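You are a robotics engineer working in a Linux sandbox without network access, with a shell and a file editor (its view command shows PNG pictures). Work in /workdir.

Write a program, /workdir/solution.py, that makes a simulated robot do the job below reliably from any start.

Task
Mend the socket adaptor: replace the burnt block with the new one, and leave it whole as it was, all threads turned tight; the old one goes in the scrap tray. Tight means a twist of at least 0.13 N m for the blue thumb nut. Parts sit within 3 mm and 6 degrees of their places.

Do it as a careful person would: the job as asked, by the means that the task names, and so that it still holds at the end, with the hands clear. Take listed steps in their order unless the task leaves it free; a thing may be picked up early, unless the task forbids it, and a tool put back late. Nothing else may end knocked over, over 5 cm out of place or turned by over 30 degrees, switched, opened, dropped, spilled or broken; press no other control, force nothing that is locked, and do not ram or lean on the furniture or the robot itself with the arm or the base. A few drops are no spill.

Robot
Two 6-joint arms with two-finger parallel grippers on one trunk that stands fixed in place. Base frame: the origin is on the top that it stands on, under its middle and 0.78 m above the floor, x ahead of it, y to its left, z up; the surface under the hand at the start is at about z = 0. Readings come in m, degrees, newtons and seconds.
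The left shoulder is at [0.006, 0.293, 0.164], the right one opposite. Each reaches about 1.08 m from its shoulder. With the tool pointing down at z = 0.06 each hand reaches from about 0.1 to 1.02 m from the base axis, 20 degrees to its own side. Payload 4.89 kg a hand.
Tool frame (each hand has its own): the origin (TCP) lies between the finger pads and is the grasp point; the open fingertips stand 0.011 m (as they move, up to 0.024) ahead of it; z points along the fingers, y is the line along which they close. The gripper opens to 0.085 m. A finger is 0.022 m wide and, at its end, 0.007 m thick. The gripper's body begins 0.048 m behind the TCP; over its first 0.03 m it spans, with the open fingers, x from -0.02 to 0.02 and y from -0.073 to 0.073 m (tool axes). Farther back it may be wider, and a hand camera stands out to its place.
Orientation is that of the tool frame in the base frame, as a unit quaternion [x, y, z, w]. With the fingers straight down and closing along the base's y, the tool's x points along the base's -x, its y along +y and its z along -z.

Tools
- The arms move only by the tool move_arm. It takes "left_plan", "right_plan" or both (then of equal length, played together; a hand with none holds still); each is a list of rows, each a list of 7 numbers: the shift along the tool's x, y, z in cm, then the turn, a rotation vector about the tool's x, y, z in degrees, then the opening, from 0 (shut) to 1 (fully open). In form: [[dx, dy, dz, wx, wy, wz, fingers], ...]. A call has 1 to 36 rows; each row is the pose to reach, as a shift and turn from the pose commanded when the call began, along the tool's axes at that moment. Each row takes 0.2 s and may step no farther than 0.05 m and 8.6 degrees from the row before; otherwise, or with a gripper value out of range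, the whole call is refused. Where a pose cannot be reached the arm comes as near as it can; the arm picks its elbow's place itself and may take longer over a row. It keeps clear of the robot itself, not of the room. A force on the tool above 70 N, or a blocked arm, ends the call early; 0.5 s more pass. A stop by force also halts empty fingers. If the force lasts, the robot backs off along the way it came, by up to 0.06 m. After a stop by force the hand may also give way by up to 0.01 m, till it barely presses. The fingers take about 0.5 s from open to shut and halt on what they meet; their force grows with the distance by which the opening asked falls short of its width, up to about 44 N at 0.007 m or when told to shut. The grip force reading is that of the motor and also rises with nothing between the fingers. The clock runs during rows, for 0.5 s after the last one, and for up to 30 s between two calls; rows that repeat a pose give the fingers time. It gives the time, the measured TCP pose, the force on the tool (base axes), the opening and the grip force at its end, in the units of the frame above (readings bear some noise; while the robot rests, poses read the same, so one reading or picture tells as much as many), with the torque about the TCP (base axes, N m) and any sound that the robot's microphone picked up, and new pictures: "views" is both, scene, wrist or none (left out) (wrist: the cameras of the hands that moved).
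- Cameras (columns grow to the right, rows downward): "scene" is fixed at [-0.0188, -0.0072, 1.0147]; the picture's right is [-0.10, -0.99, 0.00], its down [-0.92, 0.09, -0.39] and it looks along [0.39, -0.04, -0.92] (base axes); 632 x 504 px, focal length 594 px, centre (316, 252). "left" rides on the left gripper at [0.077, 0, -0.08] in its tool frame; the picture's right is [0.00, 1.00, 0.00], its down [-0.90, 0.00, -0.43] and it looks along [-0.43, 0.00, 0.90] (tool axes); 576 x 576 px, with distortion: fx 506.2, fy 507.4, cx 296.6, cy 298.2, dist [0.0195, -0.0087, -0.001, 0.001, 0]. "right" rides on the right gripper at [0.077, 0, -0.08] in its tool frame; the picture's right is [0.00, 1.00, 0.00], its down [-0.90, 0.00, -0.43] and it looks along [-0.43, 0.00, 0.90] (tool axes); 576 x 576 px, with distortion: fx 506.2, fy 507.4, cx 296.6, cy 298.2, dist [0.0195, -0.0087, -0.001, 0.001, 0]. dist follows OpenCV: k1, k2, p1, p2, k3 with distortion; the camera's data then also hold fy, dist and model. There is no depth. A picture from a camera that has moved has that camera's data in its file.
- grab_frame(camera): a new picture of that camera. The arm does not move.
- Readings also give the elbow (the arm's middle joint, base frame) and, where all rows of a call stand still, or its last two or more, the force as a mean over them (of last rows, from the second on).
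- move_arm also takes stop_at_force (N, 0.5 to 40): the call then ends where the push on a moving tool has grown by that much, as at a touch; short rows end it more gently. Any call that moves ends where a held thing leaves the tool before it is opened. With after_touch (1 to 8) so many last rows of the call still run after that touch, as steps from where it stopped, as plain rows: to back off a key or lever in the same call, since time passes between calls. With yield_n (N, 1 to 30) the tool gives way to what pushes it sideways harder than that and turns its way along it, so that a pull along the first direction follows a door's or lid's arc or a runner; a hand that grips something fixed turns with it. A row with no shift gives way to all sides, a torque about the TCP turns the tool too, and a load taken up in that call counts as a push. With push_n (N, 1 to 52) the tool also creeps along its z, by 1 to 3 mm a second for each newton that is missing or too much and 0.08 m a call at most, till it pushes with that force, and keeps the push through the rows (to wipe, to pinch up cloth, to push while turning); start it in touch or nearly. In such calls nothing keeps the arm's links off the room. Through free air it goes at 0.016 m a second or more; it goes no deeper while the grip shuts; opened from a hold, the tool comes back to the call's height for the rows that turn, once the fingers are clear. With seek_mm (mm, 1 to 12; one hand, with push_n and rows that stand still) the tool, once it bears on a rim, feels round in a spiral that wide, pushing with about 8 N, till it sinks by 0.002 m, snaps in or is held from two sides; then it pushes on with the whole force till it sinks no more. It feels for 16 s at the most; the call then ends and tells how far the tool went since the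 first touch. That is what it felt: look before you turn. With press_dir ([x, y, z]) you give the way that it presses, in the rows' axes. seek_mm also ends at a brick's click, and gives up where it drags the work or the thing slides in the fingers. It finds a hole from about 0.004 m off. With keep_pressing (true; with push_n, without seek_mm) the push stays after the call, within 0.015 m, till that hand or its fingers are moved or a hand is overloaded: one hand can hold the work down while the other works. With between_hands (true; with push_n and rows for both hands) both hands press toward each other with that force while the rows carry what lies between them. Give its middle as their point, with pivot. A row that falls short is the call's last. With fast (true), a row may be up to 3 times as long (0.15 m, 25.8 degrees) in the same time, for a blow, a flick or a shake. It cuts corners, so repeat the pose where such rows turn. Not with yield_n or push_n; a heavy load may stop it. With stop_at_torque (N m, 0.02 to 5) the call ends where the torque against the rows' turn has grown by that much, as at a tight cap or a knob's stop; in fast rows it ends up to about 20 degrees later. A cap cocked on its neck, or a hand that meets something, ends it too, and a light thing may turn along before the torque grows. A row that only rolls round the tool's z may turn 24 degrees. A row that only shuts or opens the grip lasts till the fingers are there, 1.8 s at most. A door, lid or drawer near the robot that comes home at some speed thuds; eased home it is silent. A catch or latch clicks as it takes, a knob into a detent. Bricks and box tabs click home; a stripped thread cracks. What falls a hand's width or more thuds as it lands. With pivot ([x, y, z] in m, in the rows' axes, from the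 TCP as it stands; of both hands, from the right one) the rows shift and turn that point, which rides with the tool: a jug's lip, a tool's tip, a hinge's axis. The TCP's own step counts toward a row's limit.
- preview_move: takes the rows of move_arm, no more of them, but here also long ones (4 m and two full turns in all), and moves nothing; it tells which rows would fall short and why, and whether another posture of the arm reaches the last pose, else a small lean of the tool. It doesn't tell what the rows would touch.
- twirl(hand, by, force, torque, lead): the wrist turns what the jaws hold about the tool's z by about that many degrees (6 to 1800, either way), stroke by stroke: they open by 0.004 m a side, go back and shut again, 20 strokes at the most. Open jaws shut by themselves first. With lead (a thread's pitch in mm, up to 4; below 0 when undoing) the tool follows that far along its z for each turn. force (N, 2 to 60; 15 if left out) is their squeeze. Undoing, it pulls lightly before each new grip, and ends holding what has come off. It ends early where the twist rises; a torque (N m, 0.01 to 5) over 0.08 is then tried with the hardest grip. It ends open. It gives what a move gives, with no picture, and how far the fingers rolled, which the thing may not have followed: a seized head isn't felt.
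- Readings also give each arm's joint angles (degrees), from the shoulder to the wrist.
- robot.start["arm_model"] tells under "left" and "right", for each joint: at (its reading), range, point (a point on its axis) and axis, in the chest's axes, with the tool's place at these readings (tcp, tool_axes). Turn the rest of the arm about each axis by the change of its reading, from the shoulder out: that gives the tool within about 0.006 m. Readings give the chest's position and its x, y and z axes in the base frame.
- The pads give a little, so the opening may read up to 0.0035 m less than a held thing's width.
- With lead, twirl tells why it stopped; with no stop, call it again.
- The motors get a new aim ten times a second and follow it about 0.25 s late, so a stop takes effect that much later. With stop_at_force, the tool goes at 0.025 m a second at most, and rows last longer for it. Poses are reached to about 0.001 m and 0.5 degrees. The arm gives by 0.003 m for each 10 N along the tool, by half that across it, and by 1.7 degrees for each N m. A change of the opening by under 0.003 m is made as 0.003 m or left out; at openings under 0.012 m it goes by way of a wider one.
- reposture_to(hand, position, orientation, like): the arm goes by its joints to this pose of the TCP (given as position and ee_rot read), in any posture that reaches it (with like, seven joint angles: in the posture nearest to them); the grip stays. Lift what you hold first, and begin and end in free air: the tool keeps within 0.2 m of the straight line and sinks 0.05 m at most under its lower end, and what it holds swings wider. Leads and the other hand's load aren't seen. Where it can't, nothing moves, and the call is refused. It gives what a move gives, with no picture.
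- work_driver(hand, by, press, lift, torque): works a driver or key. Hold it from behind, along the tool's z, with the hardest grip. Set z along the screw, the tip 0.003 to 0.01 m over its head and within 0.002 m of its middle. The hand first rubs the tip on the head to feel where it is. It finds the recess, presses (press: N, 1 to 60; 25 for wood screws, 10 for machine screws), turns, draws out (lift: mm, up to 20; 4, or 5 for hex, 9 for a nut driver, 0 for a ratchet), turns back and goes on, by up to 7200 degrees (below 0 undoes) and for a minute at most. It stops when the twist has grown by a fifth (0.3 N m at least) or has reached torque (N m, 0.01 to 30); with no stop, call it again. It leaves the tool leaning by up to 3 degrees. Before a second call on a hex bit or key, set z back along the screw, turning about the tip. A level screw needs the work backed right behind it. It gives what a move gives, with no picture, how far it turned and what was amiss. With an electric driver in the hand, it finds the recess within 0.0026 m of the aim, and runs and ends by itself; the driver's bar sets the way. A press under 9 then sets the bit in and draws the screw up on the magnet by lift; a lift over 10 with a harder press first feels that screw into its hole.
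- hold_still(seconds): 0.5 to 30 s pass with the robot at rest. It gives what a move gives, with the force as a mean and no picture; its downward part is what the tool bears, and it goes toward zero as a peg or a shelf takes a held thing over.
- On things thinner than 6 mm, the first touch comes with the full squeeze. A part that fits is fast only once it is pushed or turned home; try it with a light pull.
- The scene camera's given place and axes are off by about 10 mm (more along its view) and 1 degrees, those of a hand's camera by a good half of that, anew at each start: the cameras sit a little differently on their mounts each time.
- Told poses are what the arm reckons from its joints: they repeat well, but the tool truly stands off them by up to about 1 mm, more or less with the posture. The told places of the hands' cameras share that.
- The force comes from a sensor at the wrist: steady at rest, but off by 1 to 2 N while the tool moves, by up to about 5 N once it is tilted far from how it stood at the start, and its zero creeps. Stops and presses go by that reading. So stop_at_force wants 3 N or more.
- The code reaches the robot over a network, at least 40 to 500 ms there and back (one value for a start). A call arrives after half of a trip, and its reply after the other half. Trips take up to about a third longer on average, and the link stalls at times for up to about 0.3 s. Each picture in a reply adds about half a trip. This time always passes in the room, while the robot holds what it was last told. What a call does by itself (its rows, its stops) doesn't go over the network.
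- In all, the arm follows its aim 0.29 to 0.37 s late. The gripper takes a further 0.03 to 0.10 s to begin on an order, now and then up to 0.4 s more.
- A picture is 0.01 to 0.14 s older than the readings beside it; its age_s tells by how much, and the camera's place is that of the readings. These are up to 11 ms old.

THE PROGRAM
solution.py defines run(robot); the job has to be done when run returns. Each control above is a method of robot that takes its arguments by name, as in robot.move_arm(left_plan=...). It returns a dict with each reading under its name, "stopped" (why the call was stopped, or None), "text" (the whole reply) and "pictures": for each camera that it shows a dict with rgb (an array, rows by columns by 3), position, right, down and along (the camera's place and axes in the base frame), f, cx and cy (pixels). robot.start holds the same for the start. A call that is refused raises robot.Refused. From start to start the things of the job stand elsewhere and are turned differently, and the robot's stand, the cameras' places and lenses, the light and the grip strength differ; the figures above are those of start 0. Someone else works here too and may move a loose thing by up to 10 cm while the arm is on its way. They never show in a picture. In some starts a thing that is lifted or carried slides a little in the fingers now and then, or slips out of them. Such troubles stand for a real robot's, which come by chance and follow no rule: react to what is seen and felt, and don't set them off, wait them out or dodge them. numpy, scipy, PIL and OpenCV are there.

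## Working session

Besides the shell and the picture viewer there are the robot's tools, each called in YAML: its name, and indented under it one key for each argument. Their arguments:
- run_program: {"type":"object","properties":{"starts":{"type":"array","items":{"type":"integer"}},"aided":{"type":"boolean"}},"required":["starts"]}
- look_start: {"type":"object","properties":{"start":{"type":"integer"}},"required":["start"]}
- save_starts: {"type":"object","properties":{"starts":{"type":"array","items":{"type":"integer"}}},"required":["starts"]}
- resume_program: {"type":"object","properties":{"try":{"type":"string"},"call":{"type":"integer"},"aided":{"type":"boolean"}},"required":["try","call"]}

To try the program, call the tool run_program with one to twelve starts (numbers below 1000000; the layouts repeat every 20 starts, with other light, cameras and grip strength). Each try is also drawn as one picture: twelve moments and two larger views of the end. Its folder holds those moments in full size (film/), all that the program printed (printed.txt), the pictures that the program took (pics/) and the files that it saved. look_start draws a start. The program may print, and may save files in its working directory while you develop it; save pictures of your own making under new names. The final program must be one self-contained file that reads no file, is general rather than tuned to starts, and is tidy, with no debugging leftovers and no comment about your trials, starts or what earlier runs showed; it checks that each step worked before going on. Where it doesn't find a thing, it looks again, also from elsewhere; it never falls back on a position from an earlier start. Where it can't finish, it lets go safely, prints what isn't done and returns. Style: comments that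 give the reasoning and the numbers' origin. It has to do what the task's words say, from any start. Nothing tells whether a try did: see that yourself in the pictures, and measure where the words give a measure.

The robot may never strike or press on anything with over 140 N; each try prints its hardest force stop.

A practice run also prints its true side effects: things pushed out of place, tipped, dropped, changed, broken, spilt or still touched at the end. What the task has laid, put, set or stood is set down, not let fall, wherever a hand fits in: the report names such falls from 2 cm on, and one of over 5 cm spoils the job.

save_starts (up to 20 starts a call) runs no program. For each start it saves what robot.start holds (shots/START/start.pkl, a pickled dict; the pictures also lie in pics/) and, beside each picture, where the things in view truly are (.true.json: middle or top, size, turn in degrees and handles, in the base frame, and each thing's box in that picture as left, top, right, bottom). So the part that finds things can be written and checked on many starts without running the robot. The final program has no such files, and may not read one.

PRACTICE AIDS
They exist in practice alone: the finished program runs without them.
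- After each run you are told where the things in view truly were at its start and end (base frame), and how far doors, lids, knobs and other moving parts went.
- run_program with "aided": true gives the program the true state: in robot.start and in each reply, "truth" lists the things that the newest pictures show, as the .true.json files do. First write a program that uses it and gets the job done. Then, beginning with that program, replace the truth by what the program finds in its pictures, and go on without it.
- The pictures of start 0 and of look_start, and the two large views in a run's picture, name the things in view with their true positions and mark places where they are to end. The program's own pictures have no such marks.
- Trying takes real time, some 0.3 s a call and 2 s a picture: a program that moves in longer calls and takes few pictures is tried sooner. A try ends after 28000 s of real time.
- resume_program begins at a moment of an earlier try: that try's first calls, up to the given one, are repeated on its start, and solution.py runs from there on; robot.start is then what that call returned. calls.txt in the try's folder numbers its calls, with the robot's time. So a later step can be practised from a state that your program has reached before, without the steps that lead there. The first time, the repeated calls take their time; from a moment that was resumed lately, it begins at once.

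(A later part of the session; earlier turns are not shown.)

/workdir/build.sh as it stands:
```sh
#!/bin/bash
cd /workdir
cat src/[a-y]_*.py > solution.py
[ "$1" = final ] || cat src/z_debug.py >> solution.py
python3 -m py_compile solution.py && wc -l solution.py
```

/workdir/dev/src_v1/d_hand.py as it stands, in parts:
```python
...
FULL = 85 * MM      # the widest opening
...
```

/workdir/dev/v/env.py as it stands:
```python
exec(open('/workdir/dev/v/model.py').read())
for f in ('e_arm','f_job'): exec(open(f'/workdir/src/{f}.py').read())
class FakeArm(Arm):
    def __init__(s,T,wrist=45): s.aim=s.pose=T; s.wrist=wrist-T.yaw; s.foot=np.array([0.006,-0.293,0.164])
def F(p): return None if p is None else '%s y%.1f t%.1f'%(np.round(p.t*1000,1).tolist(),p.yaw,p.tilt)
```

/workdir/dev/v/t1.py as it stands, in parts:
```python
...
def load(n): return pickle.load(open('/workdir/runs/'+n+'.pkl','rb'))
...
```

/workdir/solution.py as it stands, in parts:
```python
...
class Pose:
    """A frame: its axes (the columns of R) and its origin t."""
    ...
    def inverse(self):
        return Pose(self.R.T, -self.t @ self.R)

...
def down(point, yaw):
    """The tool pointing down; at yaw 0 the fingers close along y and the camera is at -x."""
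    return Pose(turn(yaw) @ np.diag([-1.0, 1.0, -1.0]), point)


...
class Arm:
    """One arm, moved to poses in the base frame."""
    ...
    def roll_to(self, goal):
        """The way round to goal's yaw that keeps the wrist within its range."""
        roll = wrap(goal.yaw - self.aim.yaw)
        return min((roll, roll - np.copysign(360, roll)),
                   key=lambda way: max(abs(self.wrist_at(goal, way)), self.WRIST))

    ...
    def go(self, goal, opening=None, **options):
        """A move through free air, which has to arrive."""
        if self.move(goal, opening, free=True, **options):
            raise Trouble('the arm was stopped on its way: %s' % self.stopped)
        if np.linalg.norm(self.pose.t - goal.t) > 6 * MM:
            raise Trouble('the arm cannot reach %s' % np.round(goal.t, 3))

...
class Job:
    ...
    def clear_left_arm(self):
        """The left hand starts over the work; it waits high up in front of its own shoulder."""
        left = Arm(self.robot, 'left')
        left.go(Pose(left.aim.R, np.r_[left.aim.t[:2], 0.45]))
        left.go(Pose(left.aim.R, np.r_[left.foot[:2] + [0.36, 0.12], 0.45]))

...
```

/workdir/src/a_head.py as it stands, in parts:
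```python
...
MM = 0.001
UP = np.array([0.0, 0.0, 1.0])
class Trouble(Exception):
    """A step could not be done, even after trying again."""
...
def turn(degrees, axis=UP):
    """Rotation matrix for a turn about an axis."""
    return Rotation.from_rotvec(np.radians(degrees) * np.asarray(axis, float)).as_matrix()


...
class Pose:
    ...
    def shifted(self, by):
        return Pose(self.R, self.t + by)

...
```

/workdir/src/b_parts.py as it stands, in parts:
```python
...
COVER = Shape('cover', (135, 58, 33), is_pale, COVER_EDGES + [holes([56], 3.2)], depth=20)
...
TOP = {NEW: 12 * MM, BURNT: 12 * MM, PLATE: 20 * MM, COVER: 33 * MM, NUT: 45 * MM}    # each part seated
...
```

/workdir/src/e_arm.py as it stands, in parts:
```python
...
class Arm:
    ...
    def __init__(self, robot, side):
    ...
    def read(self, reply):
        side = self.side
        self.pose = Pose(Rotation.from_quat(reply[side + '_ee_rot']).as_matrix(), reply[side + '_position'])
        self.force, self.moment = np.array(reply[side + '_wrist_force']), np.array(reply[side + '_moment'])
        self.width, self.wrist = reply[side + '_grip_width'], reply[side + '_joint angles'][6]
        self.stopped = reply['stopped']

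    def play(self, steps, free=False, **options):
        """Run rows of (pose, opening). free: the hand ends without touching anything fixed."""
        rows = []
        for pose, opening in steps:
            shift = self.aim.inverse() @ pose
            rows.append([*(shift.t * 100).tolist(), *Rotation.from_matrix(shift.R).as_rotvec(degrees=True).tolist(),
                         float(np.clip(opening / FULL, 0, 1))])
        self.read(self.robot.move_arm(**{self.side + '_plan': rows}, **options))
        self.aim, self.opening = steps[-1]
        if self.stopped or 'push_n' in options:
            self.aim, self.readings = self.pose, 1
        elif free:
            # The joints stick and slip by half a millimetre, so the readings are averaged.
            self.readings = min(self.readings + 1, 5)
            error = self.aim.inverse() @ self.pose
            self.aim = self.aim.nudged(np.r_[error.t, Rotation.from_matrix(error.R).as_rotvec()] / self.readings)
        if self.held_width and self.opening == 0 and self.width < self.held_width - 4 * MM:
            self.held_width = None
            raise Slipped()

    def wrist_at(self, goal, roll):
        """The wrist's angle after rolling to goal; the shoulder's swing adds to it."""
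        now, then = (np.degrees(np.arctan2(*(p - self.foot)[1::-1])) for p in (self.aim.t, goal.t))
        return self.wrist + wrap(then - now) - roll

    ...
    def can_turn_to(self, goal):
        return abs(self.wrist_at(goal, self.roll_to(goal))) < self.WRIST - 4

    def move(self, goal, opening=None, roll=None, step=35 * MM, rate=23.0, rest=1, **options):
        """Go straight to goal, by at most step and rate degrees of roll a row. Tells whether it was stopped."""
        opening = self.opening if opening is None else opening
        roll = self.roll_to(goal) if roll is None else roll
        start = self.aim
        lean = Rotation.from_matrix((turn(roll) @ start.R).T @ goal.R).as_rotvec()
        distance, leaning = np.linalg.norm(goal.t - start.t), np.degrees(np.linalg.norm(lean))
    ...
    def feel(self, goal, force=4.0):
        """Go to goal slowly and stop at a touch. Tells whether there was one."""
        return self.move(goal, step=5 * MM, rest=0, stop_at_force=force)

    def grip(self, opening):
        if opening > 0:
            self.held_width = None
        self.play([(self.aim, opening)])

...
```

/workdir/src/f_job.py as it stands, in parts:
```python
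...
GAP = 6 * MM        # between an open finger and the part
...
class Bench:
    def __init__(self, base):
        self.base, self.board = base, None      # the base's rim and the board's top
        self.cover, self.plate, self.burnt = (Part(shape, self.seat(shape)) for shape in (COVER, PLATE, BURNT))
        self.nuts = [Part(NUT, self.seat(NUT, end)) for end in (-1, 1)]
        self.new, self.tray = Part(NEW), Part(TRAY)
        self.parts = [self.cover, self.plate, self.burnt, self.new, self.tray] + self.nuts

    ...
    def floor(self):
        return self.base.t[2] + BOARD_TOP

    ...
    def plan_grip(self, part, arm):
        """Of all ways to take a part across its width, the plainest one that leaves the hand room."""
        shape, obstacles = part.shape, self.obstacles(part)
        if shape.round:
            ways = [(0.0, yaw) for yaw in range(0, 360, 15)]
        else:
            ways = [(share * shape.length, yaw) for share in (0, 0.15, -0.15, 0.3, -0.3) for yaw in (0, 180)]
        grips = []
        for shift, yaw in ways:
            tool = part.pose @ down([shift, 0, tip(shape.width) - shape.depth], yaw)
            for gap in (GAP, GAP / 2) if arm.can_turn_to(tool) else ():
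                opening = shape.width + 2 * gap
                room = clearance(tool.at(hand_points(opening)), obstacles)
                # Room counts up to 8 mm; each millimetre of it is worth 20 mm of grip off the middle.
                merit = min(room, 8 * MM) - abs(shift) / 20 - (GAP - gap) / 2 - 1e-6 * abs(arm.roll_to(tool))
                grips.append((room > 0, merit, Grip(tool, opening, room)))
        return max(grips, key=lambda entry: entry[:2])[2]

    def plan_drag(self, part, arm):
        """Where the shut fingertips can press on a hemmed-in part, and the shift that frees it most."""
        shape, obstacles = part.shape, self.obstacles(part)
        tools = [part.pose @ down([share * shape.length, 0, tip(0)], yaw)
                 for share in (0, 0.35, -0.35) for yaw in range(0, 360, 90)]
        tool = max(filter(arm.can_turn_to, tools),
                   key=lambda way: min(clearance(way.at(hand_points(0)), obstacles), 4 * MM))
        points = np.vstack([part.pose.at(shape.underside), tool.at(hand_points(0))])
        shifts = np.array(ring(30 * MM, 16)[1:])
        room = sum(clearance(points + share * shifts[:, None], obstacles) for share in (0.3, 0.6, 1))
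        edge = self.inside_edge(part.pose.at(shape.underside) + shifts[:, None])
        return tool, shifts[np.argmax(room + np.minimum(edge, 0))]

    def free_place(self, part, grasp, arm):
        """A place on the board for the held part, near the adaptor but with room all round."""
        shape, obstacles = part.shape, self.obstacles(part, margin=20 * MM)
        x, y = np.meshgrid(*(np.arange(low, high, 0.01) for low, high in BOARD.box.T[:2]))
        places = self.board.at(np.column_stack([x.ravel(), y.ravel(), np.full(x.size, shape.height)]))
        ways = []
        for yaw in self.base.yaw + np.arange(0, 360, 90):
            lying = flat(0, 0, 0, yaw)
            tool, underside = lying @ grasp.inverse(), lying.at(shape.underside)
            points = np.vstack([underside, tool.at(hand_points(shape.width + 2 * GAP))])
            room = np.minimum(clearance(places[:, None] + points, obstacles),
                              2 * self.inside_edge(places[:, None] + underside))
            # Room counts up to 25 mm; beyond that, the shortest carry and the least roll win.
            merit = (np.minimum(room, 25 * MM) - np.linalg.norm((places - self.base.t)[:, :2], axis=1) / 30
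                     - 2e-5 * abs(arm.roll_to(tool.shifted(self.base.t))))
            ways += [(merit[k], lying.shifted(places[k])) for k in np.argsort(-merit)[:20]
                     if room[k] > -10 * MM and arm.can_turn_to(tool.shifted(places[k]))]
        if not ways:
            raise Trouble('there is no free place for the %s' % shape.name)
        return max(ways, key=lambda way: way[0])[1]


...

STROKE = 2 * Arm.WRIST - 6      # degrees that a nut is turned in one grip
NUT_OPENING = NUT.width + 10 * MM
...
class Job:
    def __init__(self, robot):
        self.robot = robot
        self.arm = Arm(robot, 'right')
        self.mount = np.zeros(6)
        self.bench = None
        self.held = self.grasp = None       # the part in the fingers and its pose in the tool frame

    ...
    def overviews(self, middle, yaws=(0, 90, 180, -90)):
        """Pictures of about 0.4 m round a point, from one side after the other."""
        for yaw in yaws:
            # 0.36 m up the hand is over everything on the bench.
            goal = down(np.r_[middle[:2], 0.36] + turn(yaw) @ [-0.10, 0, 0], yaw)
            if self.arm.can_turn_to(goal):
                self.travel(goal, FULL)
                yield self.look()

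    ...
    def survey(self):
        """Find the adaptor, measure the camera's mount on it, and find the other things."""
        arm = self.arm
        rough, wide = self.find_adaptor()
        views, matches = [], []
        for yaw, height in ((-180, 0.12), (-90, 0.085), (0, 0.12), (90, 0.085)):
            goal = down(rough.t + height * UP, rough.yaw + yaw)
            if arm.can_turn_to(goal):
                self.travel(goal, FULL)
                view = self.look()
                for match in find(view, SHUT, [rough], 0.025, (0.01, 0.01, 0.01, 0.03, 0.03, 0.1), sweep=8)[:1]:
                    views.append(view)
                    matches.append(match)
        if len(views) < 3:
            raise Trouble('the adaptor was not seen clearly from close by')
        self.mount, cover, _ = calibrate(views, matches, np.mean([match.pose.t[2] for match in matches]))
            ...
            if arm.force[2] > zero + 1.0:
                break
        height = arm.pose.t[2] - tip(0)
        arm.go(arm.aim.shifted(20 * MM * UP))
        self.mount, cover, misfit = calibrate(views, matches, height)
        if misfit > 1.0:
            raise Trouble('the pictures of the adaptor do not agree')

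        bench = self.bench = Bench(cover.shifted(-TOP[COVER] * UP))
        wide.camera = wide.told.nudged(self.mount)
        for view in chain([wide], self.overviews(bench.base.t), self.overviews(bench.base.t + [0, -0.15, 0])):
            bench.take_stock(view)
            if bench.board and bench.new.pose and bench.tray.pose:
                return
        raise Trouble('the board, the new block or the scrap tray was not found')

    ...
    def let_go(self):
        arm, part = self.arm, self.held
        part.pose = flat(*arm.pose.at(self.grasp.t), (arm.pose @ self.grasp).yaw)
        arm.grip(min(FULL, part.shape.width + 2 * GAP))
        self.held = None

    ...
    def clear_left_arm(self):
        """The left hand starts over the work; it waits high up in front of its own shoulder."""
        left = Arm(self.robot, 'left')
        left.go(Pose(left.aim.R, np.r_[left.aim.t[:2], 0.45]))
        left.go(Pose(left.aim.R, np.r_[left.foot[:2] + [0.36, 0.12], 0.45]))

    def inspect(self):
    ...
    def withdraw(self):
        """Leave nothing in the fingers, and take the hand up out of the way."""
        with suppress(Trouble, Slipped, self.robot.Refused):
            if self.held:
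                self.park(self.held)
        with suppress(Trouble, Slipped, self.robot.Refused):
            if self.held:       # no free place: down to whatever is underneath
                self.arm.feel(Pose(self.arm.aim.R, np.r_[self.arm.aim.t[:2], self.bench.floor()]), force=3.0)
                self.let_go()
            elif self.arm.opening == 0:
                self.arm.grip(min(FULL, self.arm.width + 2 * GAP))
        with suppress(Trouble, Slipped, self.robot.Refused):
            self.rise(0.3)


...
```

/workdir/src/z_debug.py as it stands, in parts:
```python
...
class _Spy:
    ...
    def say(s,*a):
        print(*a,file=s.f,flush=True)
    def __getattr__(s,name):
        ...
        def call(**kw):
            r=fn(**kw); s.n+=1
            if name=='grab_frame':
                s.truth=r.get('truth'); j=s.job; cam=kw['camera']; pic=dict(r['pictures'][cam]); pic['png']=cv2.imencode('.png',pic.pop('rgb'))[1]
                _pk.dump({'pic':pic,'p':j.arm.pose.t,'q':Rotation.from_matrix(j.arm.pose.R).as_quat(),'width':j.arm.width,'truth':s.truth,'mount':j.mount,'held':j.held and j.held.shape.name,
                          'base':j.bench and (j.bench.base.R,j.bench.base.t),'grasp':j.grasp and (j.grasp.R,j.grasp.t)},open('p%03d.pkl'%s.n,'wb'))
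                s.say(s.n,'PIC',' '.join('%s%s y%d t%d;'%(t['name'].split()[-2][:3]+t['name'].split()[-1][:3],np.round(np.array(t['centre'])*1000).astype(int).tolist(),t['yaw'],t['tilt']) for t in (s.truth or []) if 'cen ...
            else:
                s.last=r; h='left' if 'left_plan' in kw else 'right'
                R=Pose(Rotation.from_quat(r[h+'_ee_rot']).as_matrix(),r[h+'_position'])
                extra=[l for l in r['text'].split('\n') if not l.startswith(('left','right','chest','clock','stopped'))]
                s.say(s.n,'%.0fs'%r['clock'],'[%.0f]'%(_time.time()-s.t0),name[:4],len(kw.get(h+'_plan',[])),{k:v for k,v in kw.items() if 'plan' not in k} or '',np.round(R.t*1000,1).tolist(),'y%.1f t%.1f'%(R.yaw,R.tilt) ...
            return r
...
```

View /workdir/runs/015_start33/film.png

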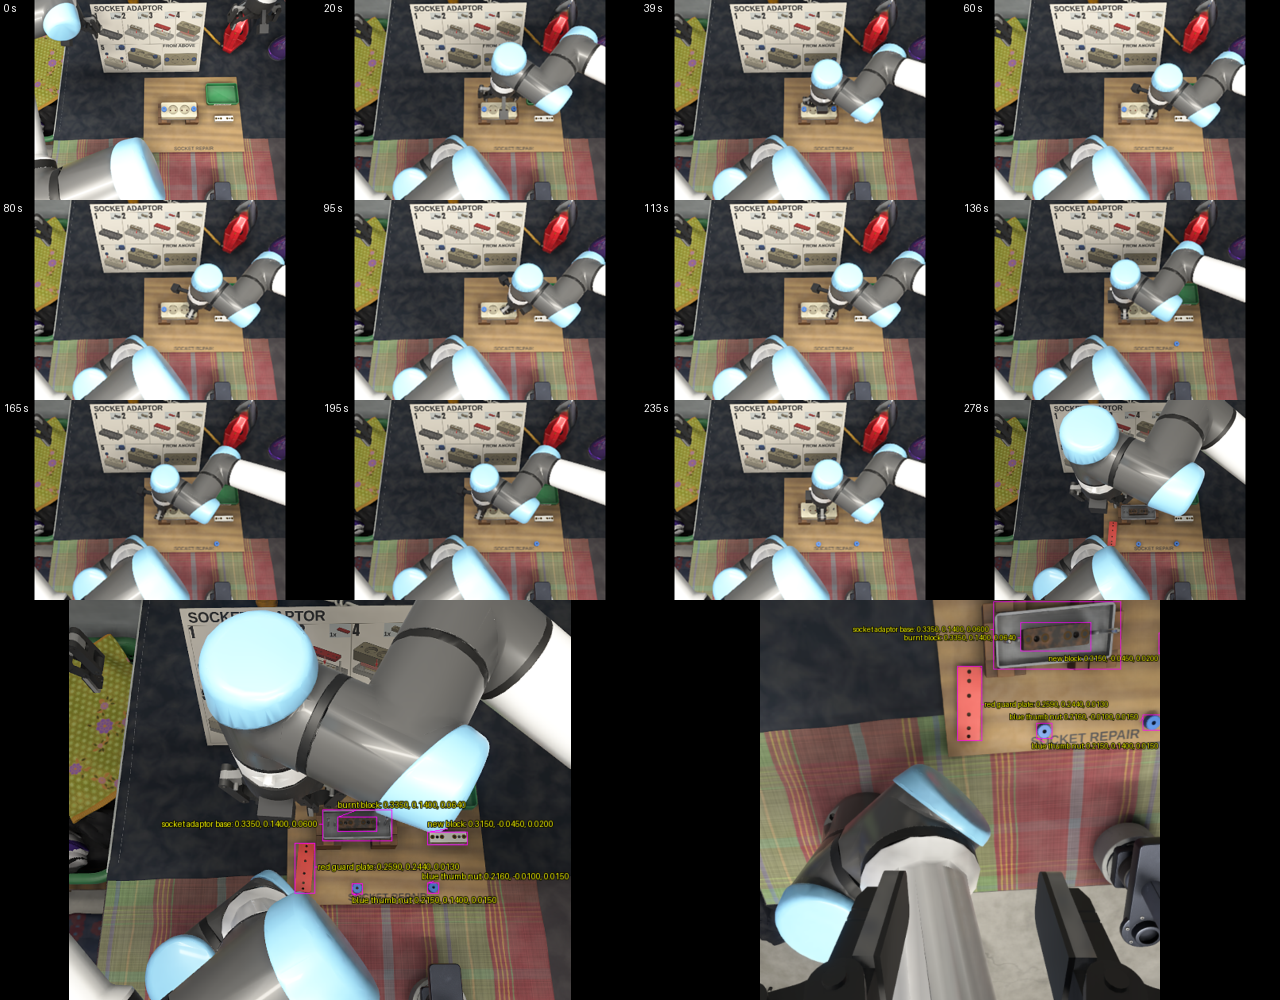

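```bash
cd /workdir && ls runs/015_start33 | head -20; tail -6 runs/015_start33/calls.txt | cut -c1-600; python3 - <<'E'
import pickle,glob
import numpy as np
f=sorted(glob.glob('shots/*/start.pkl'))[0]
s=pickle.load(open(f,'rb'))
for side in('left','right'):
    m=s['arm_model'][side]
    for k in m: print(side,k,np.round(np.array(m[k],float),3).tolist())
print(s['text'])
E
```

```text
calls.txt
film
film.png
log.txt
p005.pkl
p007.pkl
p009.pkl
p012.pkl
p014.pkl
p016.pkl
p024.pkl
p026.pkl
p029.pkl
p063.pkl
p068.pkl
p070.pkl
p073.pkl
p107.pkl
p112.pkl
p115.pkl
129 265.4 s move_arm
130 269.6 s move_arm
131 272.1 s move_arm
132 273.0 s move_arm
133 274.2 s move_arm
134 277.6 s move_arm
left at [23.07, 0.55, 0.01, 87.32, 87.96, 90.05, 23.1]
left range [[-170.0, 170.0], [-95.0, 112.0], [0.0, 0.0], [2.0, 164.0], [-66.0, 273.0], [-170.0, 170.0], [-175.0, 175.0]]
left point [[0.06, 0.42, 0.0], [0.006, 0.293, 0.0], [0.006, 0.293, 0.0], [0.061, 0.412, 0.425], [0.421, 0.258, 0.44], [0.372, 0.142, 0.44], [0.464, 0.102, 0.34]]
left axis [[0.0, 0.0, -1.0], [0.392, 0.92, 0.0], [0.0, 0.0, 0.0], [0.392, 0.92, 0.0], [-0.392, -0.92, 0.0], [0.92, -0.392, 0.002], [-0.002, -0.0, 1.0]]
left slides [0.0, 0.0, 0.0, 0.0, 0.0, 0.0, 0.0]
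left tcp [0.464, 0.102, 0.198]
left tool_axes [[-1.0, -0.001, -0.002], [-0.001, 1.0, 0.0], [0.002, 0.0, -1.0]]
right at [-11.09, -1.67, 0.0, 95.31, 93.7, 90.14, -11.18]
right range [[-170.0, 170.0], [-95.0, 112.0], [0.0, 0.0], [2.0, 164.0], [-66.0, 273.0], [-170.0, 170.0], [-175.0, 175.0]]
right point [[0.06, -0.42, 0.0], [0.086, -0.285, 0.0], [0.086, -0.285, 0.0], [0.049, -0.411, 0.425], [0.433, -0.486, 0.4], [0.458, -0.361, 0.4], [0.556, -0.381, 0.3]]
right axis [[0.0, 0.0, 1.0], [0.192, 0.981, 0.0], [0.0, 0.0, 0.0], [0.192, 0.981, 0.0], [-0.192, -0.981, 0.0], [-0.981, 0.192, -0.001], [0.001, -0.003, -1.0]]
right slides [0.0, 0.0, 0.0, 0.0, 0.0, 0.0, 0.0]
right tcp [0.556, -0.381, 0.158]
right tool_axes [[-1.0, -0.002, -0.001], [-0.002, 1.0, -0.003], [0.001, -0.003, -1.0]]
clock: 0.0
left_position: [0.4643, 0.1024, 0.3618]
left_ee_rot: [0.0, 1.0, 0.0, 0.001]
left_wrist_force: [0.0, 0.0, 0.0]
left_moment: [0.0, -0.01, 0.0]
left_grip_width: 0.0851
left_grasp_force: 0.0
left_joint angles: [23.1, 0.5, 0.0, 87.3, 88.0, 90.1, 23.1]
left_elbow: [0.061, 0.412, 0.589]
right_position: [0.5556, -0.3813, 0.3222]
right_ee_rot: [-0.001, 1.0, -0.002, 0.0]
right_wrist_force: [-0.2, 0.1, 0.1]
right_moment: [-0.02, -0.03, -0.01]
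right_grip_width: 0.0851
right_grasp_force: 0.0
right_joint angles: [-11.1, -1.7, 0.0, 95.3, 93.7, 90.1, -11.2]
right_elbow: [0.049, -0.4109, 0.5892]
chest position: [-0.0001, -0.0, 0.1641]
chest axes: [[1.0, -0.0002, 0.0], [0.0002, 1.0, 0.0], [0.0, 0.0, 1.0]]
```

```bash
cd /workdir && head -60 runs/015_start34/log.txt | grep -v PIC | cut -c1-220
```

```text
1 1s [2] move 3  [517.5, 218.7, 449.9] y0.0 t0.3 w85.2 F [-0.3, -0.3, -0.9] Mz 0.0 j7 8.3  
2 4s [5] move 11  [419.5, 539.7, 449.5] y-0.0 t0.3 w85.2 F [0.8, 0.0, -0.4] Mz 0.02 j7 -39.0  
   >> spot_adaptor  -> [339.7, 26.6, 81.7] y-89.6 t1.4  
3 8s [13] move 4  [611.7, -300.9, 359.7] y-0.0 t0.0 w85.2 F [-0.4, 0.0, 0.1] Mz -0.03 j7 -1.5  
4 12s [17] move 15  [239.2, -3.1, 359.7] y-0.0 t0.0 w85.2 F [0.2, -0.4, 0.4] Mz 0.0 j7 49.6  
   >> spot_adaptor  -> [336.4, 36.0, 94.3] y-90.1 t0.6  
6 16s [23] move 13  [337.0, 35.7, 214.1] y-90.2 t0.3 w85.2 F [-0.2, -0.1, 0.5] Mz 0.0 j7 134.3  
   >> find adaptor -> [[332.9, 39.3, 93.6] y89.9 t0.5 s0.97 v1.00]  
8 19s [27] move 13  [337.1, 36.0, 178.8] y-0.1 t0.0 w85.2 F [-0.1, 0.2, 0.5] Mz 0.0 j7 44.2  
   >> find adaptor -> [[335.9, 38.0, 93.2] y89.9 t0.7 s0.96 v1.00]  
10 21s [30] move 3  [337.1, 35.8, 214.3] y-0.2 t0.0 w85.2 F [0.1, -0.3, 0.1] Mz -0.03 j7 44.3  
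11 23s [32] move 5  [336.5, 36.5, 214.3] y90.0 t0.0 w85.2 F [-0.6, -0.4, 0.1] Mz -0.02 j7 -45.8  
   >> find adaptor -> [[337.6, 40.9, 93.9] y89.9 t0.6 s0.97 v1.00]  
13 26s [36] move 13  [336.2, 36.3, 179.4] y179.9 t0.1 w85.2 F [0.0, -0.3, 0.8] Mz 0.01 j7 -135.7  
   >> find adaptor -> [[334.4, 42.2, 93.4] y89.9 t0.7 s0.96 v1.00]  
   >> calibrate  -> [[0.0009, 0.0002, -0.0004, 0.0045, 0.0065, 0.0031], [335.2, 40.1, 93.5] y89.9 t0.0]  
15 28s [39] move 2  [335.2, 39.9, 145.1] y179.9 t0.2 w0.0 F [-0.1, -0.2, 0.4] Mz -0.01 j7 -135.2  
17 30s [41] hold 0 {'seconds': 0.5} [335.2, 39.9, 145.1] y179.9 t0.2 w0.0 F [0.1, -0.2, 0.4] Mz -0.01 j7 -135.2  
18 32s [46] move 10 {'stop_at_force': 3.0} [335.3, 39.9, 119.7] y179.9 t0.3 w0.0 F [-0.1, -0.4, 1.6] Mz -0.01 j7 -135.2 STOP row 7 touch 
19 33s [50] move 2  [335.3, 39.9, 119.7] y179.9 t0.2 w0.0 F [-0.6, -0.7, 3.3] Mz -0.02 j7 -135.2  
20 34s [54] hold 0 {'seconds': 0.5} [335.3, 39.9, 119.7] y179.9 t0.2 w0.0 F [-0.6, -0.4, 3.4] Mz -0.01 j7 -135.2  
21 35s [56] move 2  [335.3, 40.1, 138.7] y179.9 t0.0 w0.0 F [-0.3, 0.1, 0.2] Mz -0.01 j7 -135.2  
   >> calibrate  -> [[0.0004, 0.0012, -0.0028, 0.004, 0.0092, -0.0008], [335.2, 40.1, 96.0] y90.2 t0.0]  
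   >> find board -> [[345.4, -19.9, 9.0] y90.1 t0.0 s0.99 v0.96, [345.1, 114.9, 9.0] y90.2 t0.0 s0.67 v0.65]  
   >> find new block -> [[313.6, -143.4, 35.8] y90.5 t5.1 s0.68 v1.00]  (1.7s)
   >> anywhere new block -> True  
   >> find scrap tray -> [[419.9, -144.6, 37.0] y-89.7 t0.0 s0.87 v0.92]  
   >> anywhere scrap tray -> True  
   >> take_stock  -> None  
   >> plan_grip thumb nut -> Grip [335.4, -15.9, 121.9] y-179.8 t0.0 op31 room2.8  
22 39s [65] move 2  [335.3, 39.9, 149.0] y179.9 t0.0 w0.0 F [-0.2, 0.0, 0.2] Mz -0.02 j7 -135.2  
23 40s [67] move 3  [335.6, -15.7, 148.7] y-179.5 t0.0 w30.9 F [-0.1, 0.2, 0.1] Mz -0.02 j7 -140.6  
   >> find thumb nut -> [[335.0, -16.3, 108.0] y90.2 t0.0 s1.00 v1.00]  
25 42s [69] move 4  [335.6, -15.6, 148.6] y90.1 t0.2 w30.9 F [0.2, 0.2, 0.5] Mz -0.02 j7 -50.3  
   >> find thumb nut -> [[334.9, -15.9, 108.0] y90.2 t0.0 s0.98 v1.00, [335.0, -22.3, 108.0] y90.2 t0.0 s0.54 v1.00]  
   >> range_nut thumb nut -> True [335.0, -16.2, 108.0] y-0.0 t0.0 
   >> plan_grip thumb nut -> Grip [335.0, -16.2, 121.9] y90.0 t0.0 op31 room2.8  
27 43s [71] move 2  [334.8, -16.1, 148.5] y90.2 t0.2 w30.9 F [0.1, -0.1, 0.4] Mz -0.02 j7 -50.4  
28 45s [73] move 6 {'stop_at_force': 4.0} [335.0, -16.0, 121.3] y90.2 t0.0 w30.9 F [-0.3, -0.2, 0.8] Mz -0.01 j7 -50.4  
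   >> find thumb nut -> [[334.6, -16.0, 108.0] y-0.0 t0.0 s0.92 v1.00]  
30 47s [76] move 1  [335.0, -16.0, 121.3] y90.2 t0.2 w27.9 F [0.1, 0.1, 0.9] Mz -0.01 j7 -50.3  
31 50s [79] move 11  [334.9, -16.1, 121.3] y-126.4 t0.1 w27.9 F [0.0, 0.1, 0.5] Mz -0.01 j7 166.3  
32 51s [82] move 1  [334.9, -16.1, 121.3] y-126.4 t0.1 w18.9 F [-0.1, -0.3, 1.0] Mz 0.0 j7 166.3  
33 54s [101] move 15  [334.8, -16.4, 122.0] y-154.1 t0.1 w17.7 F [0.0, 0.5, 0.3] Mz -0.05 j7 -166.0  
34 56s [103] move 1  [334.7, -16.4, 122.0] y-154.1 t0.1 w28.8 F [-0.5, 0.0, 0.3] Mz -0.03 j7 -166.0  
35 59s [108] move 16  [334.6, -16.4, 122.5] y-126.5 t0.3 w28.8 F [-0.3, 0.1, 0.4] Mz -0.02 j7 166.2  
36 60s [111] move 1  [334.6, -16.4, 122.5] y-126.4 t0.3 w18.9 F [-0.6, -0.1, 0.5] Mz -0.01 j7 166.2  
37 64s [127] move 15  [334.5, -16.5, 123.2] y-154.0 t0.2 w18.9 F [0.2, -0.7, 0.5] Mz -0.04 j7 -166.1  
38 65s [130] move 1  [334.4, -16.5, 123.2] y-154.0 t0.2 w28.8 F [0.1, -0.6, 0.1] Mz -0.01 j7 -166.2  
39 69s [134] move 16  [334.4, -15.7, 122.7] y-126.4 t0.0 w28.8 F [0.0, -0.1, 0.5] Mz -0.02 j7 166.3  
40 70s [137] move 1  [334.5, -15.7, 122.8] y-126.4 t0.0 w18.3 F [0.2, -0.2, 0.7] Mz -0.05 j7 166.3  
```

```bash
cd /workdir && cat > dev/exp_reach.py <<'E'

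def _exp(robot):
    job=Job(robot); job.clear_left_arm(); arm=job.arm
    arm.go(down([0.35,0.0,0.36],0)); arm.go(down([0.35,0.05,0.2],90))
    raw=robot._r
    def pv(goal):
        sh=arm.aim.inverse()@goal
        r=raw.preview_move(right_plan=[[*(sh.t*100).tolist(),*Rotation.from_matrix(sh.R).as_rotvec(degrees=True).tolist(),0.5]])
        return r
    r=pv(down([0.255,0.25,0.15],179)); print(list(r.keys())); print(r['text'])
    print(pv(down([0.3,0.1,0.15],179))['text'])
    print(pv(down([0.15,0.25,0.03],90))['text'])
    print(pv(down([0.15,0.1,0.03],90))['text'])
    print(pv(down([0.15,0.0,0.03],0))['text'])
    print(pv(down([0.2,0.35,0.36],0))['text'])
    print(pv(down([0.35,0.35,0.15],90))['text'])
_run=_exp
E
./build.sh && cat dev/exp_reach.py >> solution.py
```

```text
1336 solution.py
```

run_program:
  starts: [33]
  aided: true

```text
start 33: the program ran to its end; ended at 10 s after 11 calls; force stops 0; side effects: none; picture: runs/016_start33/film.png
truly, at the start (base frame, m): new block middle [0.315, -0.045, 0.02], turned -90.0 degrees; socket adaptor cover middle [0.335, 0.14, 0.079], turned -90.0 degrees; blue thumb nut middle [0.335, 0.196, 0.102], turned -90.0 degrees; blue thumb nut middle [0.335, 0.084, 0.102], turned -90.0 degrees; scrap tray top [0.42, -0.045, 0.013], turned -90.0 degrees; heat dial middle [0.674, -0.114, 0.101], turned to 0.0 degrees (shut 0.0, open 270.0); red iron middle [0.692, -0.071, 0.129], turned 150.0 degrees; spray head middle [0.624, -0.315, 0.111], turned 152.0 degrees; leaflet middle [0.63, 0.25, 0.133], turned -90.0 degrees; scrap tray middle [0.42, -0.045, 0.023], turned -90.0 degrees; purple spray bottle middle [0.621, -0.314, 0.081], turned 152.0 degrees; socket adaptor base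 middle [0.335, 0.14, 0.06], turned -90.0 degrees; socket repair board middle [0.345, 0.08, 0.028], turned -90.0 degrees; iron cord middle [0.855, 0.167, 0.079]
truly, at the end (base frame, m): new block middle [0.315, -0.045, 0.02], turned -90.0 degrees; red guard plate middle [0.335, 0.14, 0.079], turned -90.0 degrees; socket adaptor cover middle [0.335, 0.14, 0.079], turned -90.0 degrees; blue thumb nut middle [0.335, 0.196, 0.102], turned -90.0 degrees; blue thumb nut middle [0.335, 0.084, 0.102], turned -90.0 degrees; scrap tray top [0.42, -0.045, 0.013], turned -90.0 degrees; socket adaptor base middle [0.335, 0.14, 0.06], turned -90.0 degrees; socket repair board middle [0.345, 0.08, 0.028], turned -90.0 degrees; scrap tray middle [0.42, -0.045, 0.023], turned -90.0 degrees; leaflet middle [0.63, 0.25, 0.133], turned -90.0 degrees; heat dial middle [0.674, -0.114, 0.101], turned to 0.0 degrees (shut 0.0, open 270.0); red iron middle [0.692, -0.071, 0.129], turned 150.0 degrees
truly, parts that move: heat dial turns from 0 (shut) to 270 (open) degrees: 0 at the start, 0 to 0 on the way, 0 at the end
['stopped', 'text', 'right hand would fall short', 'truth', 'pictures']
right hand would fall short: row 1 (row 1: the arm would meet the other arm; short by 0.009 m and 4.0 degrees; no clear posture reaches the last pose from here; it does with the tool turned by [15.0, 0.0, 0.0] degrees about the base axes)
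every row is in reach
right hand would fall short: row 1 (row 1: the arm would meet the other arm; short by 0.103 m and 0.0 degrees; no clear posture reaches the last pose from here)
every row is in reach
every row is in reach
right hand would fall short: row 1 (row 1: the arm would meet the other arm; short by 0.092 m and 22.0 degrees; no clear posture reaches the last pose from here; it does with the tool turned by [21.0, 21.0, 0.0] degrees about the base axes)
every row is in reach
calls 4 clock 9.5 wall 16 began 00:26:45
```

```bash
cd /workdir && cat > dev/exp_reach.py <<'E'

def _exp(robot):
    import re
    job=Job(robot); arm=job.arm
    left=Arm(robot,'left'); raw=robot._r
    left.go(Pose(left.aim.R, np.r_[left.aim.t[:2], 0.45]))
    left.go(Pose(left.aim.R, np.r_[left.foot[:2]+[0.36,0.12], 0.45]))
    arm.go(down([0.35,0.0,0.36],0)); arm.go(down([0.35,0.0,0.2],45))
    def pv(goal):
        roll=arm.roll_to(goal); rows=[]
        for s in (0.5,1):
            sh=arm.aim.inverse()@down(arm.aim.t+s*(goal.t-arm.aim.t),arm.aim.yaw+s*roll)
            rows.append([*(sh.t*100).tolist(),*Rotation.from_matrix(sh.R).as_rotvec(degrees=True).tolist(),0.5])
        r=raw.preview_move(right_plan=rows)
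        m=re.findall(r'short by ([\d.]+)',r['text'])
        return ('%3d'%(float(m[-1])*1000)+('' if 'other arm' in r['text'] else '?')) if m else '  .'
    for off,z in (([0.36,0.12],0.45),([0.42,-0.03],0.6),([0.36,-0.11],0.62)):
        left.go(Pose(left.aim.R, np.r_[left.foot[:2]+off, z]))
        print('park',off,z,robot.last['left_joint angles'])
        for p in ([0.16,0.15,0.04],[0.16,0.25,0.04],[0.22,0.25,0.04],[0.22,0.3,0.15],[0.28,0.3,0.15],[0.45,0.3,0.15],[0.24,0.14,0.36],[0.34,0.24,0.36],[0.16,-0.2,0.04]):
            print(p,[pv(down(p,y)) for y in (0,90,180,-90)])
_run=_exp
E
./build.sh && cat dev/exp_reach.py >> solution.py; python3 - <<'E'
import json,glob
for d in sorted(glob.glob('/workdir/shots/*'),key=lambda s:int(s.split('/')[-1])):
    f=glob.glob(d+'/**/*scene*.true.json',recursive=True)[0]
    t=json.load(open(f)); t=t if isinstance(t,list) else t.get('things',t)
    print(d.split('/')[-1],[ (x['centre'][:2]) for x in t if 'cover' in x['name']],end='; ')
E
```

```text
1336 solution.py
0 [[0.285, -0.01]]; 1 [[0.335, 0.04]]; 2 [[0.335, 0.04]]; 3 [[0.335, 0.04]]; 4 [[0.335, 0.09]]; 5 [[0.335, 0.09]]; 6 [[0.335, 0.04]]; 7 [[0.335, 0.04]]; 8 [[0.335, -0.01]]; 9 [[0.335, 0.04]]; 10 [[0.335, 0.04]]; 11 [[0.335, 0.04]]; 12 [[0.335, 0.04]]; 13 [[0.335, 0.14]]; 14 [[0.335, 0.04]]; 15 [[0.335, 0.04]]; 16 [[0.335, 0.04]]; 17 [[0.335, 0.14]]; 18 [[0.335, 0.04]]; 19 [[0.335, 0.04]]; 
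```

run_program:
  starts: [33]
  aided: true

```text
start 33: the program ran to its end; ended at 22 s after 115 calls; force stops 0; side effects: none; picture: runs/017_start33/film.png
truly, at the start (base frame, m): new block middle [0.315, -0.045, 0.02], turned -90.0 degrees; socket adaptor cover middle [0.335, 0.14, 0.079], turned -90.0 degrees; blue thumb nut middle [0.335, 0.196, 0.102], turned -90.0 degrees; blue thumb nut middle [0.335, 0.084, 0.102], turned -90.0 degrees; scrap tray top [0.42, -0.045, 0.013], turned -90.0 degrees; heat dial middle [0.674, -0.114, 0.101], turned to 0.0 degrees (shut 0.0, open 270.0); red iron middle [0.692, -0.071, 0.129], turned 150.0 degrees; spray head middle [0.624, -0.315, 0.111], turned 152.0 degrees; leaflet middle [0.63, 0.25, 0.133], turned -90.0 degrees; scrap tray middle [0.42, -0.045, 0.023], turned -90.0 degrees; purple spray bottle middle [0.621, -0.314, 0.081], turned 152.0 degrees; socket adaptor base middle [0.335, 0.14, 0.06], turned -90.0 degrees; socket repair board middle [0.345, 0.08, 0.028], turned -90.0 degrees; iron cord middle [0.855, 0.167, 0.079]
truly, at the end (base frame, m): new block middle [0.315, -0.045, 0.02], turned -90.0 degrees; socket adaptor cover middle [0.335, 0.14, 0.079], turned -90.0 degrees; blue thumb nut middle [0.335, 0.196, 0.102], turned -90.0 degrees; blue thumb nut middle [0.335, 0.084, 0.102], turned -90.0 degrees; scrap tray top [0.42, -0.045, 0.013], turned -90.0 degrees; scrap tray middle [0.42, -0.045, 0.023], turned -90.0 degrees; socket adaptor base middle [0.335, 0.14, 0.06], turned -90.0 degrees; socket repair board middle [0.345, 0.08, 0.028], turned -90.0 degrees; heat dial middle [0.674, -0.114, 0.101], turned to 0.0 degrees (shut 0.0, open 270.0);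 red iron middle [0.692, -0.071, 0.129], turned 150.0 degrees; leaflet middle [0.63, 0.25, 0.133], turned -90.0 degrees; spray head middle [0.624, -0.315, 0.111], turned 152.0 degrees; purple spray bottle middle [0.621, -0.314, 0.081], turned 152.0 degrees
truly, parts that move: heat dial turns from 0 (shut) to 270 (open) degrees: 0 at the start, 0 to 0 on the way, 0 at the end
park [0.36, 0.12] 0.45 [-39.1, -16.1, 0.0, 88.4, 72.2, 90.0, -39.1]
[0.16, 0.15, 0.04] ['  .', '  .', '  .', ' 28']
[0.16, 0.25, 0.04] ['105', ' 84', ' 94', '138']
[0.22, 0.25, 0.04] [' 53', ' 43', ' 51', '103']
[0.22, 0.3, 0.15] [' 78', '103', ' 73', '111']
[0.28, 0.3, 0.15] [' 46', ' 48', '  .', ' 33']
[0.45, 0.3, 0.15] ['  .', '  .', '  .', '  .']
[0.24, 0.14, 0.36] ['  .', '  .', '  .', '  .']
[0.34, 0.24, 0.36] ['  .', '  .', '  .', '  .']
[0.16, -0.2, 0.04] ['  .', '  .', '  .', '  .']
park [0.42, -0.03] 0.6 [-14.5, 0.0, 0.0, 49.8, 49.8, 90.0, -14.5]
[0.16, 0.15, 0.04] ['  .', '  .', '  .', ' 35']
[0.16, 0.25, 0.04] [' 72', ' 81', ' 75', '123']
[0.22, 0.25, 0.04] [' 44', ' 29', ' 13', ' 19']
[0.22, 0.3, 0.15] [' 65', ' 65', ' 16', ' 48']
[0.28, 0.3, 0.15] ['  .', '  .', '  .', '  .']
[0.45, 0.3, 0.15] ['  .', '  .', '  .', '  .']
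[0.24, 0.14, 0.36] ['  .', '  .', '  .', '  .']
[0.34, 0.24, 0.36] ['  .', '  .', '  .', '  .']
[0.16, -0.2, 0.04] ['  .', '  .', '  .', '  .']
park [0.36, -0.11] 0.62 [-3.8, -3.8, 0.0, 49.5, 45.7, 90.0, -3.8]
[0.16, 0.15, 0.04] ['  .', '  .', '  .', '  .']
[0.16, 0.25, 0.04] [' 63', ' 66', ' 54', ' 97']
[0.22, 0.25, 0.04] [' 30', '  .', '  .', '  .']
[0.22, 0.3, 0.15] [' 26', ' 12', '  .', ' 10']
[0.28, 0.3, 0.15] ['  .', '  .', '  .', '  .']
[0.45, 0.3, 0.15] ['  .', '  .', '  .', '  .']
[0.24, 0.14, 0.36] ['  .', '  .', '  .', '  .']
[0.34, 0.24, 0.36] ['  .', '  .', '  .', '  .']
[0.16, -0.2, 0.04] ['  .', '  .', '  .', '  .']
calls 7 clock 18.8 wall 43 began 00:29:05
```

```bash
cd /workdir && python3 - <<'E'
import re
def sub(path,a,b,count=1):
    s=open(path).read()
    assert s.count(a)>=1,(path,a)
    open(path,'w').write(s.replace(a,b,count))
A='src/e_arm.py'; J='src/f_job.py'
sub(A,'''    def play(self, steps, free=False, **options):
        """Run rows of (pose, opening). free: the hand ends without touching anything fixed."""
        rows = []
        for pose, opening in steps:
            shift = self.aim.inverse() @ pose
            rows.append([*(shift.t * 100).tolist(), *Rotation.from_matrix(shift.R).as_rotvec(degrees=True).tolist(),
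                         float(np.clip(opening / FULL, 0, 1))])
        self.read(self.robot.move_arm(**{self.side + '_plan': rows}, **options))
''','''    def plan(self, steps):
        """Steps of (pose, opening) in the robot's own form."""
        rows = []
        for pose, opening in steps:
            shift = self.aim.inverse() @ pose
            rows.append([*(shift.t * 100).tolist(), *Rotation.from_matrix(shift.R).as_rotvec(degrees=True).tolist(),
                         float(np.clip(opening / FULL, 0, 1))])
        return {self.side + '_plan': rows}

    def play(self, steps, free=False, **options):
        """Run steps of (pose, opening). free: the hand ends without touching anything fixed."""
        self.read(self.robot.move_arm(**self.plan(steps), **options))
''')
sub(A,'''        return abs(self.wrist_at(goal, self.roll_to(goal))) < self.WRIST - 4
''','''        return abs(self.wrist_at(goal, self.roll_to(goal))) < self.WRIST - 4

    def can_reach(self, goal):
        """Whether the arm gets there with its wrist in range and without meeting the other arm."""
        halfway = down((self.aim.t + goal.t) / 2, self.aim.yaw + self.roll_to(goal) / 2)
        plan = self.plan([(halfway, self.opening), (goal, self.opening)])
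        return self.can_turn_to(goal) and 'fall short' not in self.robot.preview_move(**plan)['text']
''')
sub(J,'''    def __init__(self, base):
        self.base, self.board = base, None      # the base's rim and the board's top
''','''    def __init__(self, base, shoulder):
        self.base, self.board = base, None      # the base's rim and the board's top
        self.shoulder = shoulder                # of the idle arm
''')
sub(J,'''        return max(grips, key=lambda entry: entry[:2])[2]
''','''        for _, _, grip in sorted(grips, key=lambda entry: entry[:2], reverse=True):
            if arm.can_reach(grip.tool):
                return grip
        raise Trouble('the %s is out of reach' % shape.name)
''')
sub(J,'''        tool = max(filter(arm.can_turn_to, tools),''','''        tool = max(filter(arm.can_reach, tools),''')
sub(J,'''            # Room counts up to 25 mm; beyond that, the shortest carry and the least roll win.
            merit = (np.minimum(room, 25 * MM) - np.linalg.norm((places - self.base.t)[:, :2], axis=1) / 30
                     - 2e-5 * abs(arm.roll_to(tool.shifted(self.base.t))))
            ways += [(merit[k], lying.shifted(places[k])) for k in np.argsort(-merit)[:20]
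                     if room[k] > -10 * MM and arm.can_turn_to(tool.shifted(places[k]))]
        if not ways:
            raise Trouble('there is no free place for the %s' % shape.name)
        return max(ways, key=lambda way: way[0])[1]
''','''            # Room counts up to 25 mm; beyond that, the shortest carry and the least roll win.
            merit = np.minimum(room, 25 * MM) - cost - 2e-5 * abs(arm.roll_to(tool.shifted(self.base.t)))
            ways += [(merit[k], lying.shifted(places[k])) for k in np.argsort(-merit)[:20] if room[k] > -10 * MM]
        for _, place in sorted(ways, key=lambda way: -way[0]):
            if arm.can_reach(place @ grasp.inverse()):
                return place
        raise Trouble('there is no free place for the %s' % shape.name)
''')
sub(J,'''        ways = []
        for yaw in self.base.yaw''','''        # The hand comes no nearer than 0.18 m to the idle shoulder; 0.1 m more in case the part is moved.
        carry, apart = (np.linalg.norm((places - point)[:, :2], axis=1) for point in (self.base.t, self.shoulder))
        cost, ways = carry / 30 + np.maximum(0.28 - apart, 0) / 6, []
        for yaw in self.base.yaw''')
sub(J,'''            goal = down(np.r_[middle[:2], 0.36] + turn(yaw) @ [-0.10, 0, 0], yaw)
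            if self.arm.can_turn_to(goal):''','''            goal = down(np.r_[middle[:2], 0.36] + turn(yaw) @ [-0.10, 0, 0], yaw)
            if self.arm.can_reach(goal):''')
sub(J,'''            goal = down(rough.t + height * UP, rough.yaw + yaw)
            if arm.can_turn_to(goal):''','''            goal = down(rough.t + height * UP, rough.yaw + yaw)
            if arm.can_reach(goal):''')
sub(J,'''Bench(cover.shifted(-TOP[COVER] * UP))''','''Bench(cover.shifted(-TOP[COVER] * UP), self.left.foot - [0, SHOULDER, 0])''')
sub(J,'''        self.arm = Arm(robot, 'right')
''','''        self.arm, self.left = Arm(robot, 'right'), Arm(robot, 'left')
''')
sub(J,'''        """The left hand starts over the work; it waits high up in front of its own shoulder."""
        left = Arm(self.robot, 'left')
        left.go(Pose(left.aim.R, np.r_[left.aim.t[:2], 0.45]))
        left.go(Pose(left.aim.R, np.r_[left.foot[:2] + [0.36, 0.12], 0.45]))
''','''        """The left hand starts over the work. It waits above the right wrist, ahead of its shoulder.

        Swung further out, the arm would bring its shoulder forward into the right hand's way.
        """
        left = self.left
        left.go(Pose(left.aim.R, np.r_[left.aim.t[:2], 0.45]))
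        left.go(Pose(left.aim.R, np.r_[left.foot[:2] + [0.36, -0.11], 0.62]))
''')
sub(J,'''STROKE = 2 * Arm.WRIST - 6 ''','''SHOULDER = 0.14                 # how far inward of its arm's foot a shoulder lies
STROKE = 2 * Arm.WRIST - 6 ''')
sub(J,'''            if self.held:       # no free place: down to whatever is underneath
                self.arm.feel(Pose(self.arm.aim.R, np.r_[self.arm.aim.t[:2], self.bench.floor()]), force=3.0)
                self.let_go()
            elif self.arm.opening == 0:
                self.arm.grip(min(FULL, self.arm.width + 2 * GAP))
''','''            if self.held:       # with no free place, it is let go once it stands on whatever is underneath
                if self.arm.feel(Pose(self.arm.aim.R, np.r_[self.arm.aim.t[:2], self.bench.floor()]), force=3.0):
                    self.let_go()
            elif self.arm.opening == 0:
                self.arm.grip(min(FULL, self.arm.width + 2 * GAP))
''')
sub('src/z_debug.py','''            r=fn(**kw); s.n+=1
''','''            r=fn(**kw)
            if name=='preview_move':
                if 'fall short' in r['text']: s.say('   ?? preview',r['text'][:150])
                return r
            s.n+=1
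''')
E
grep -n "def FakeArm\|class FakeArm" -A12 dev/v/env.py; ./build.sh
```

```text
3:class FakeArm(Arm):
4-    def __init__(s,T,wrist=45): s.aim=s.pose=T; s.wrist=wrist-T.yaw; s.foot=np.array([0.006,-0.293,0.164])
5-def F(p): return None if p is None else '%s y%.1f t%.1f'%(np.round(p.t*1000,1).tolist(),p.yaw,p.tilt)
1359 solution.py
```

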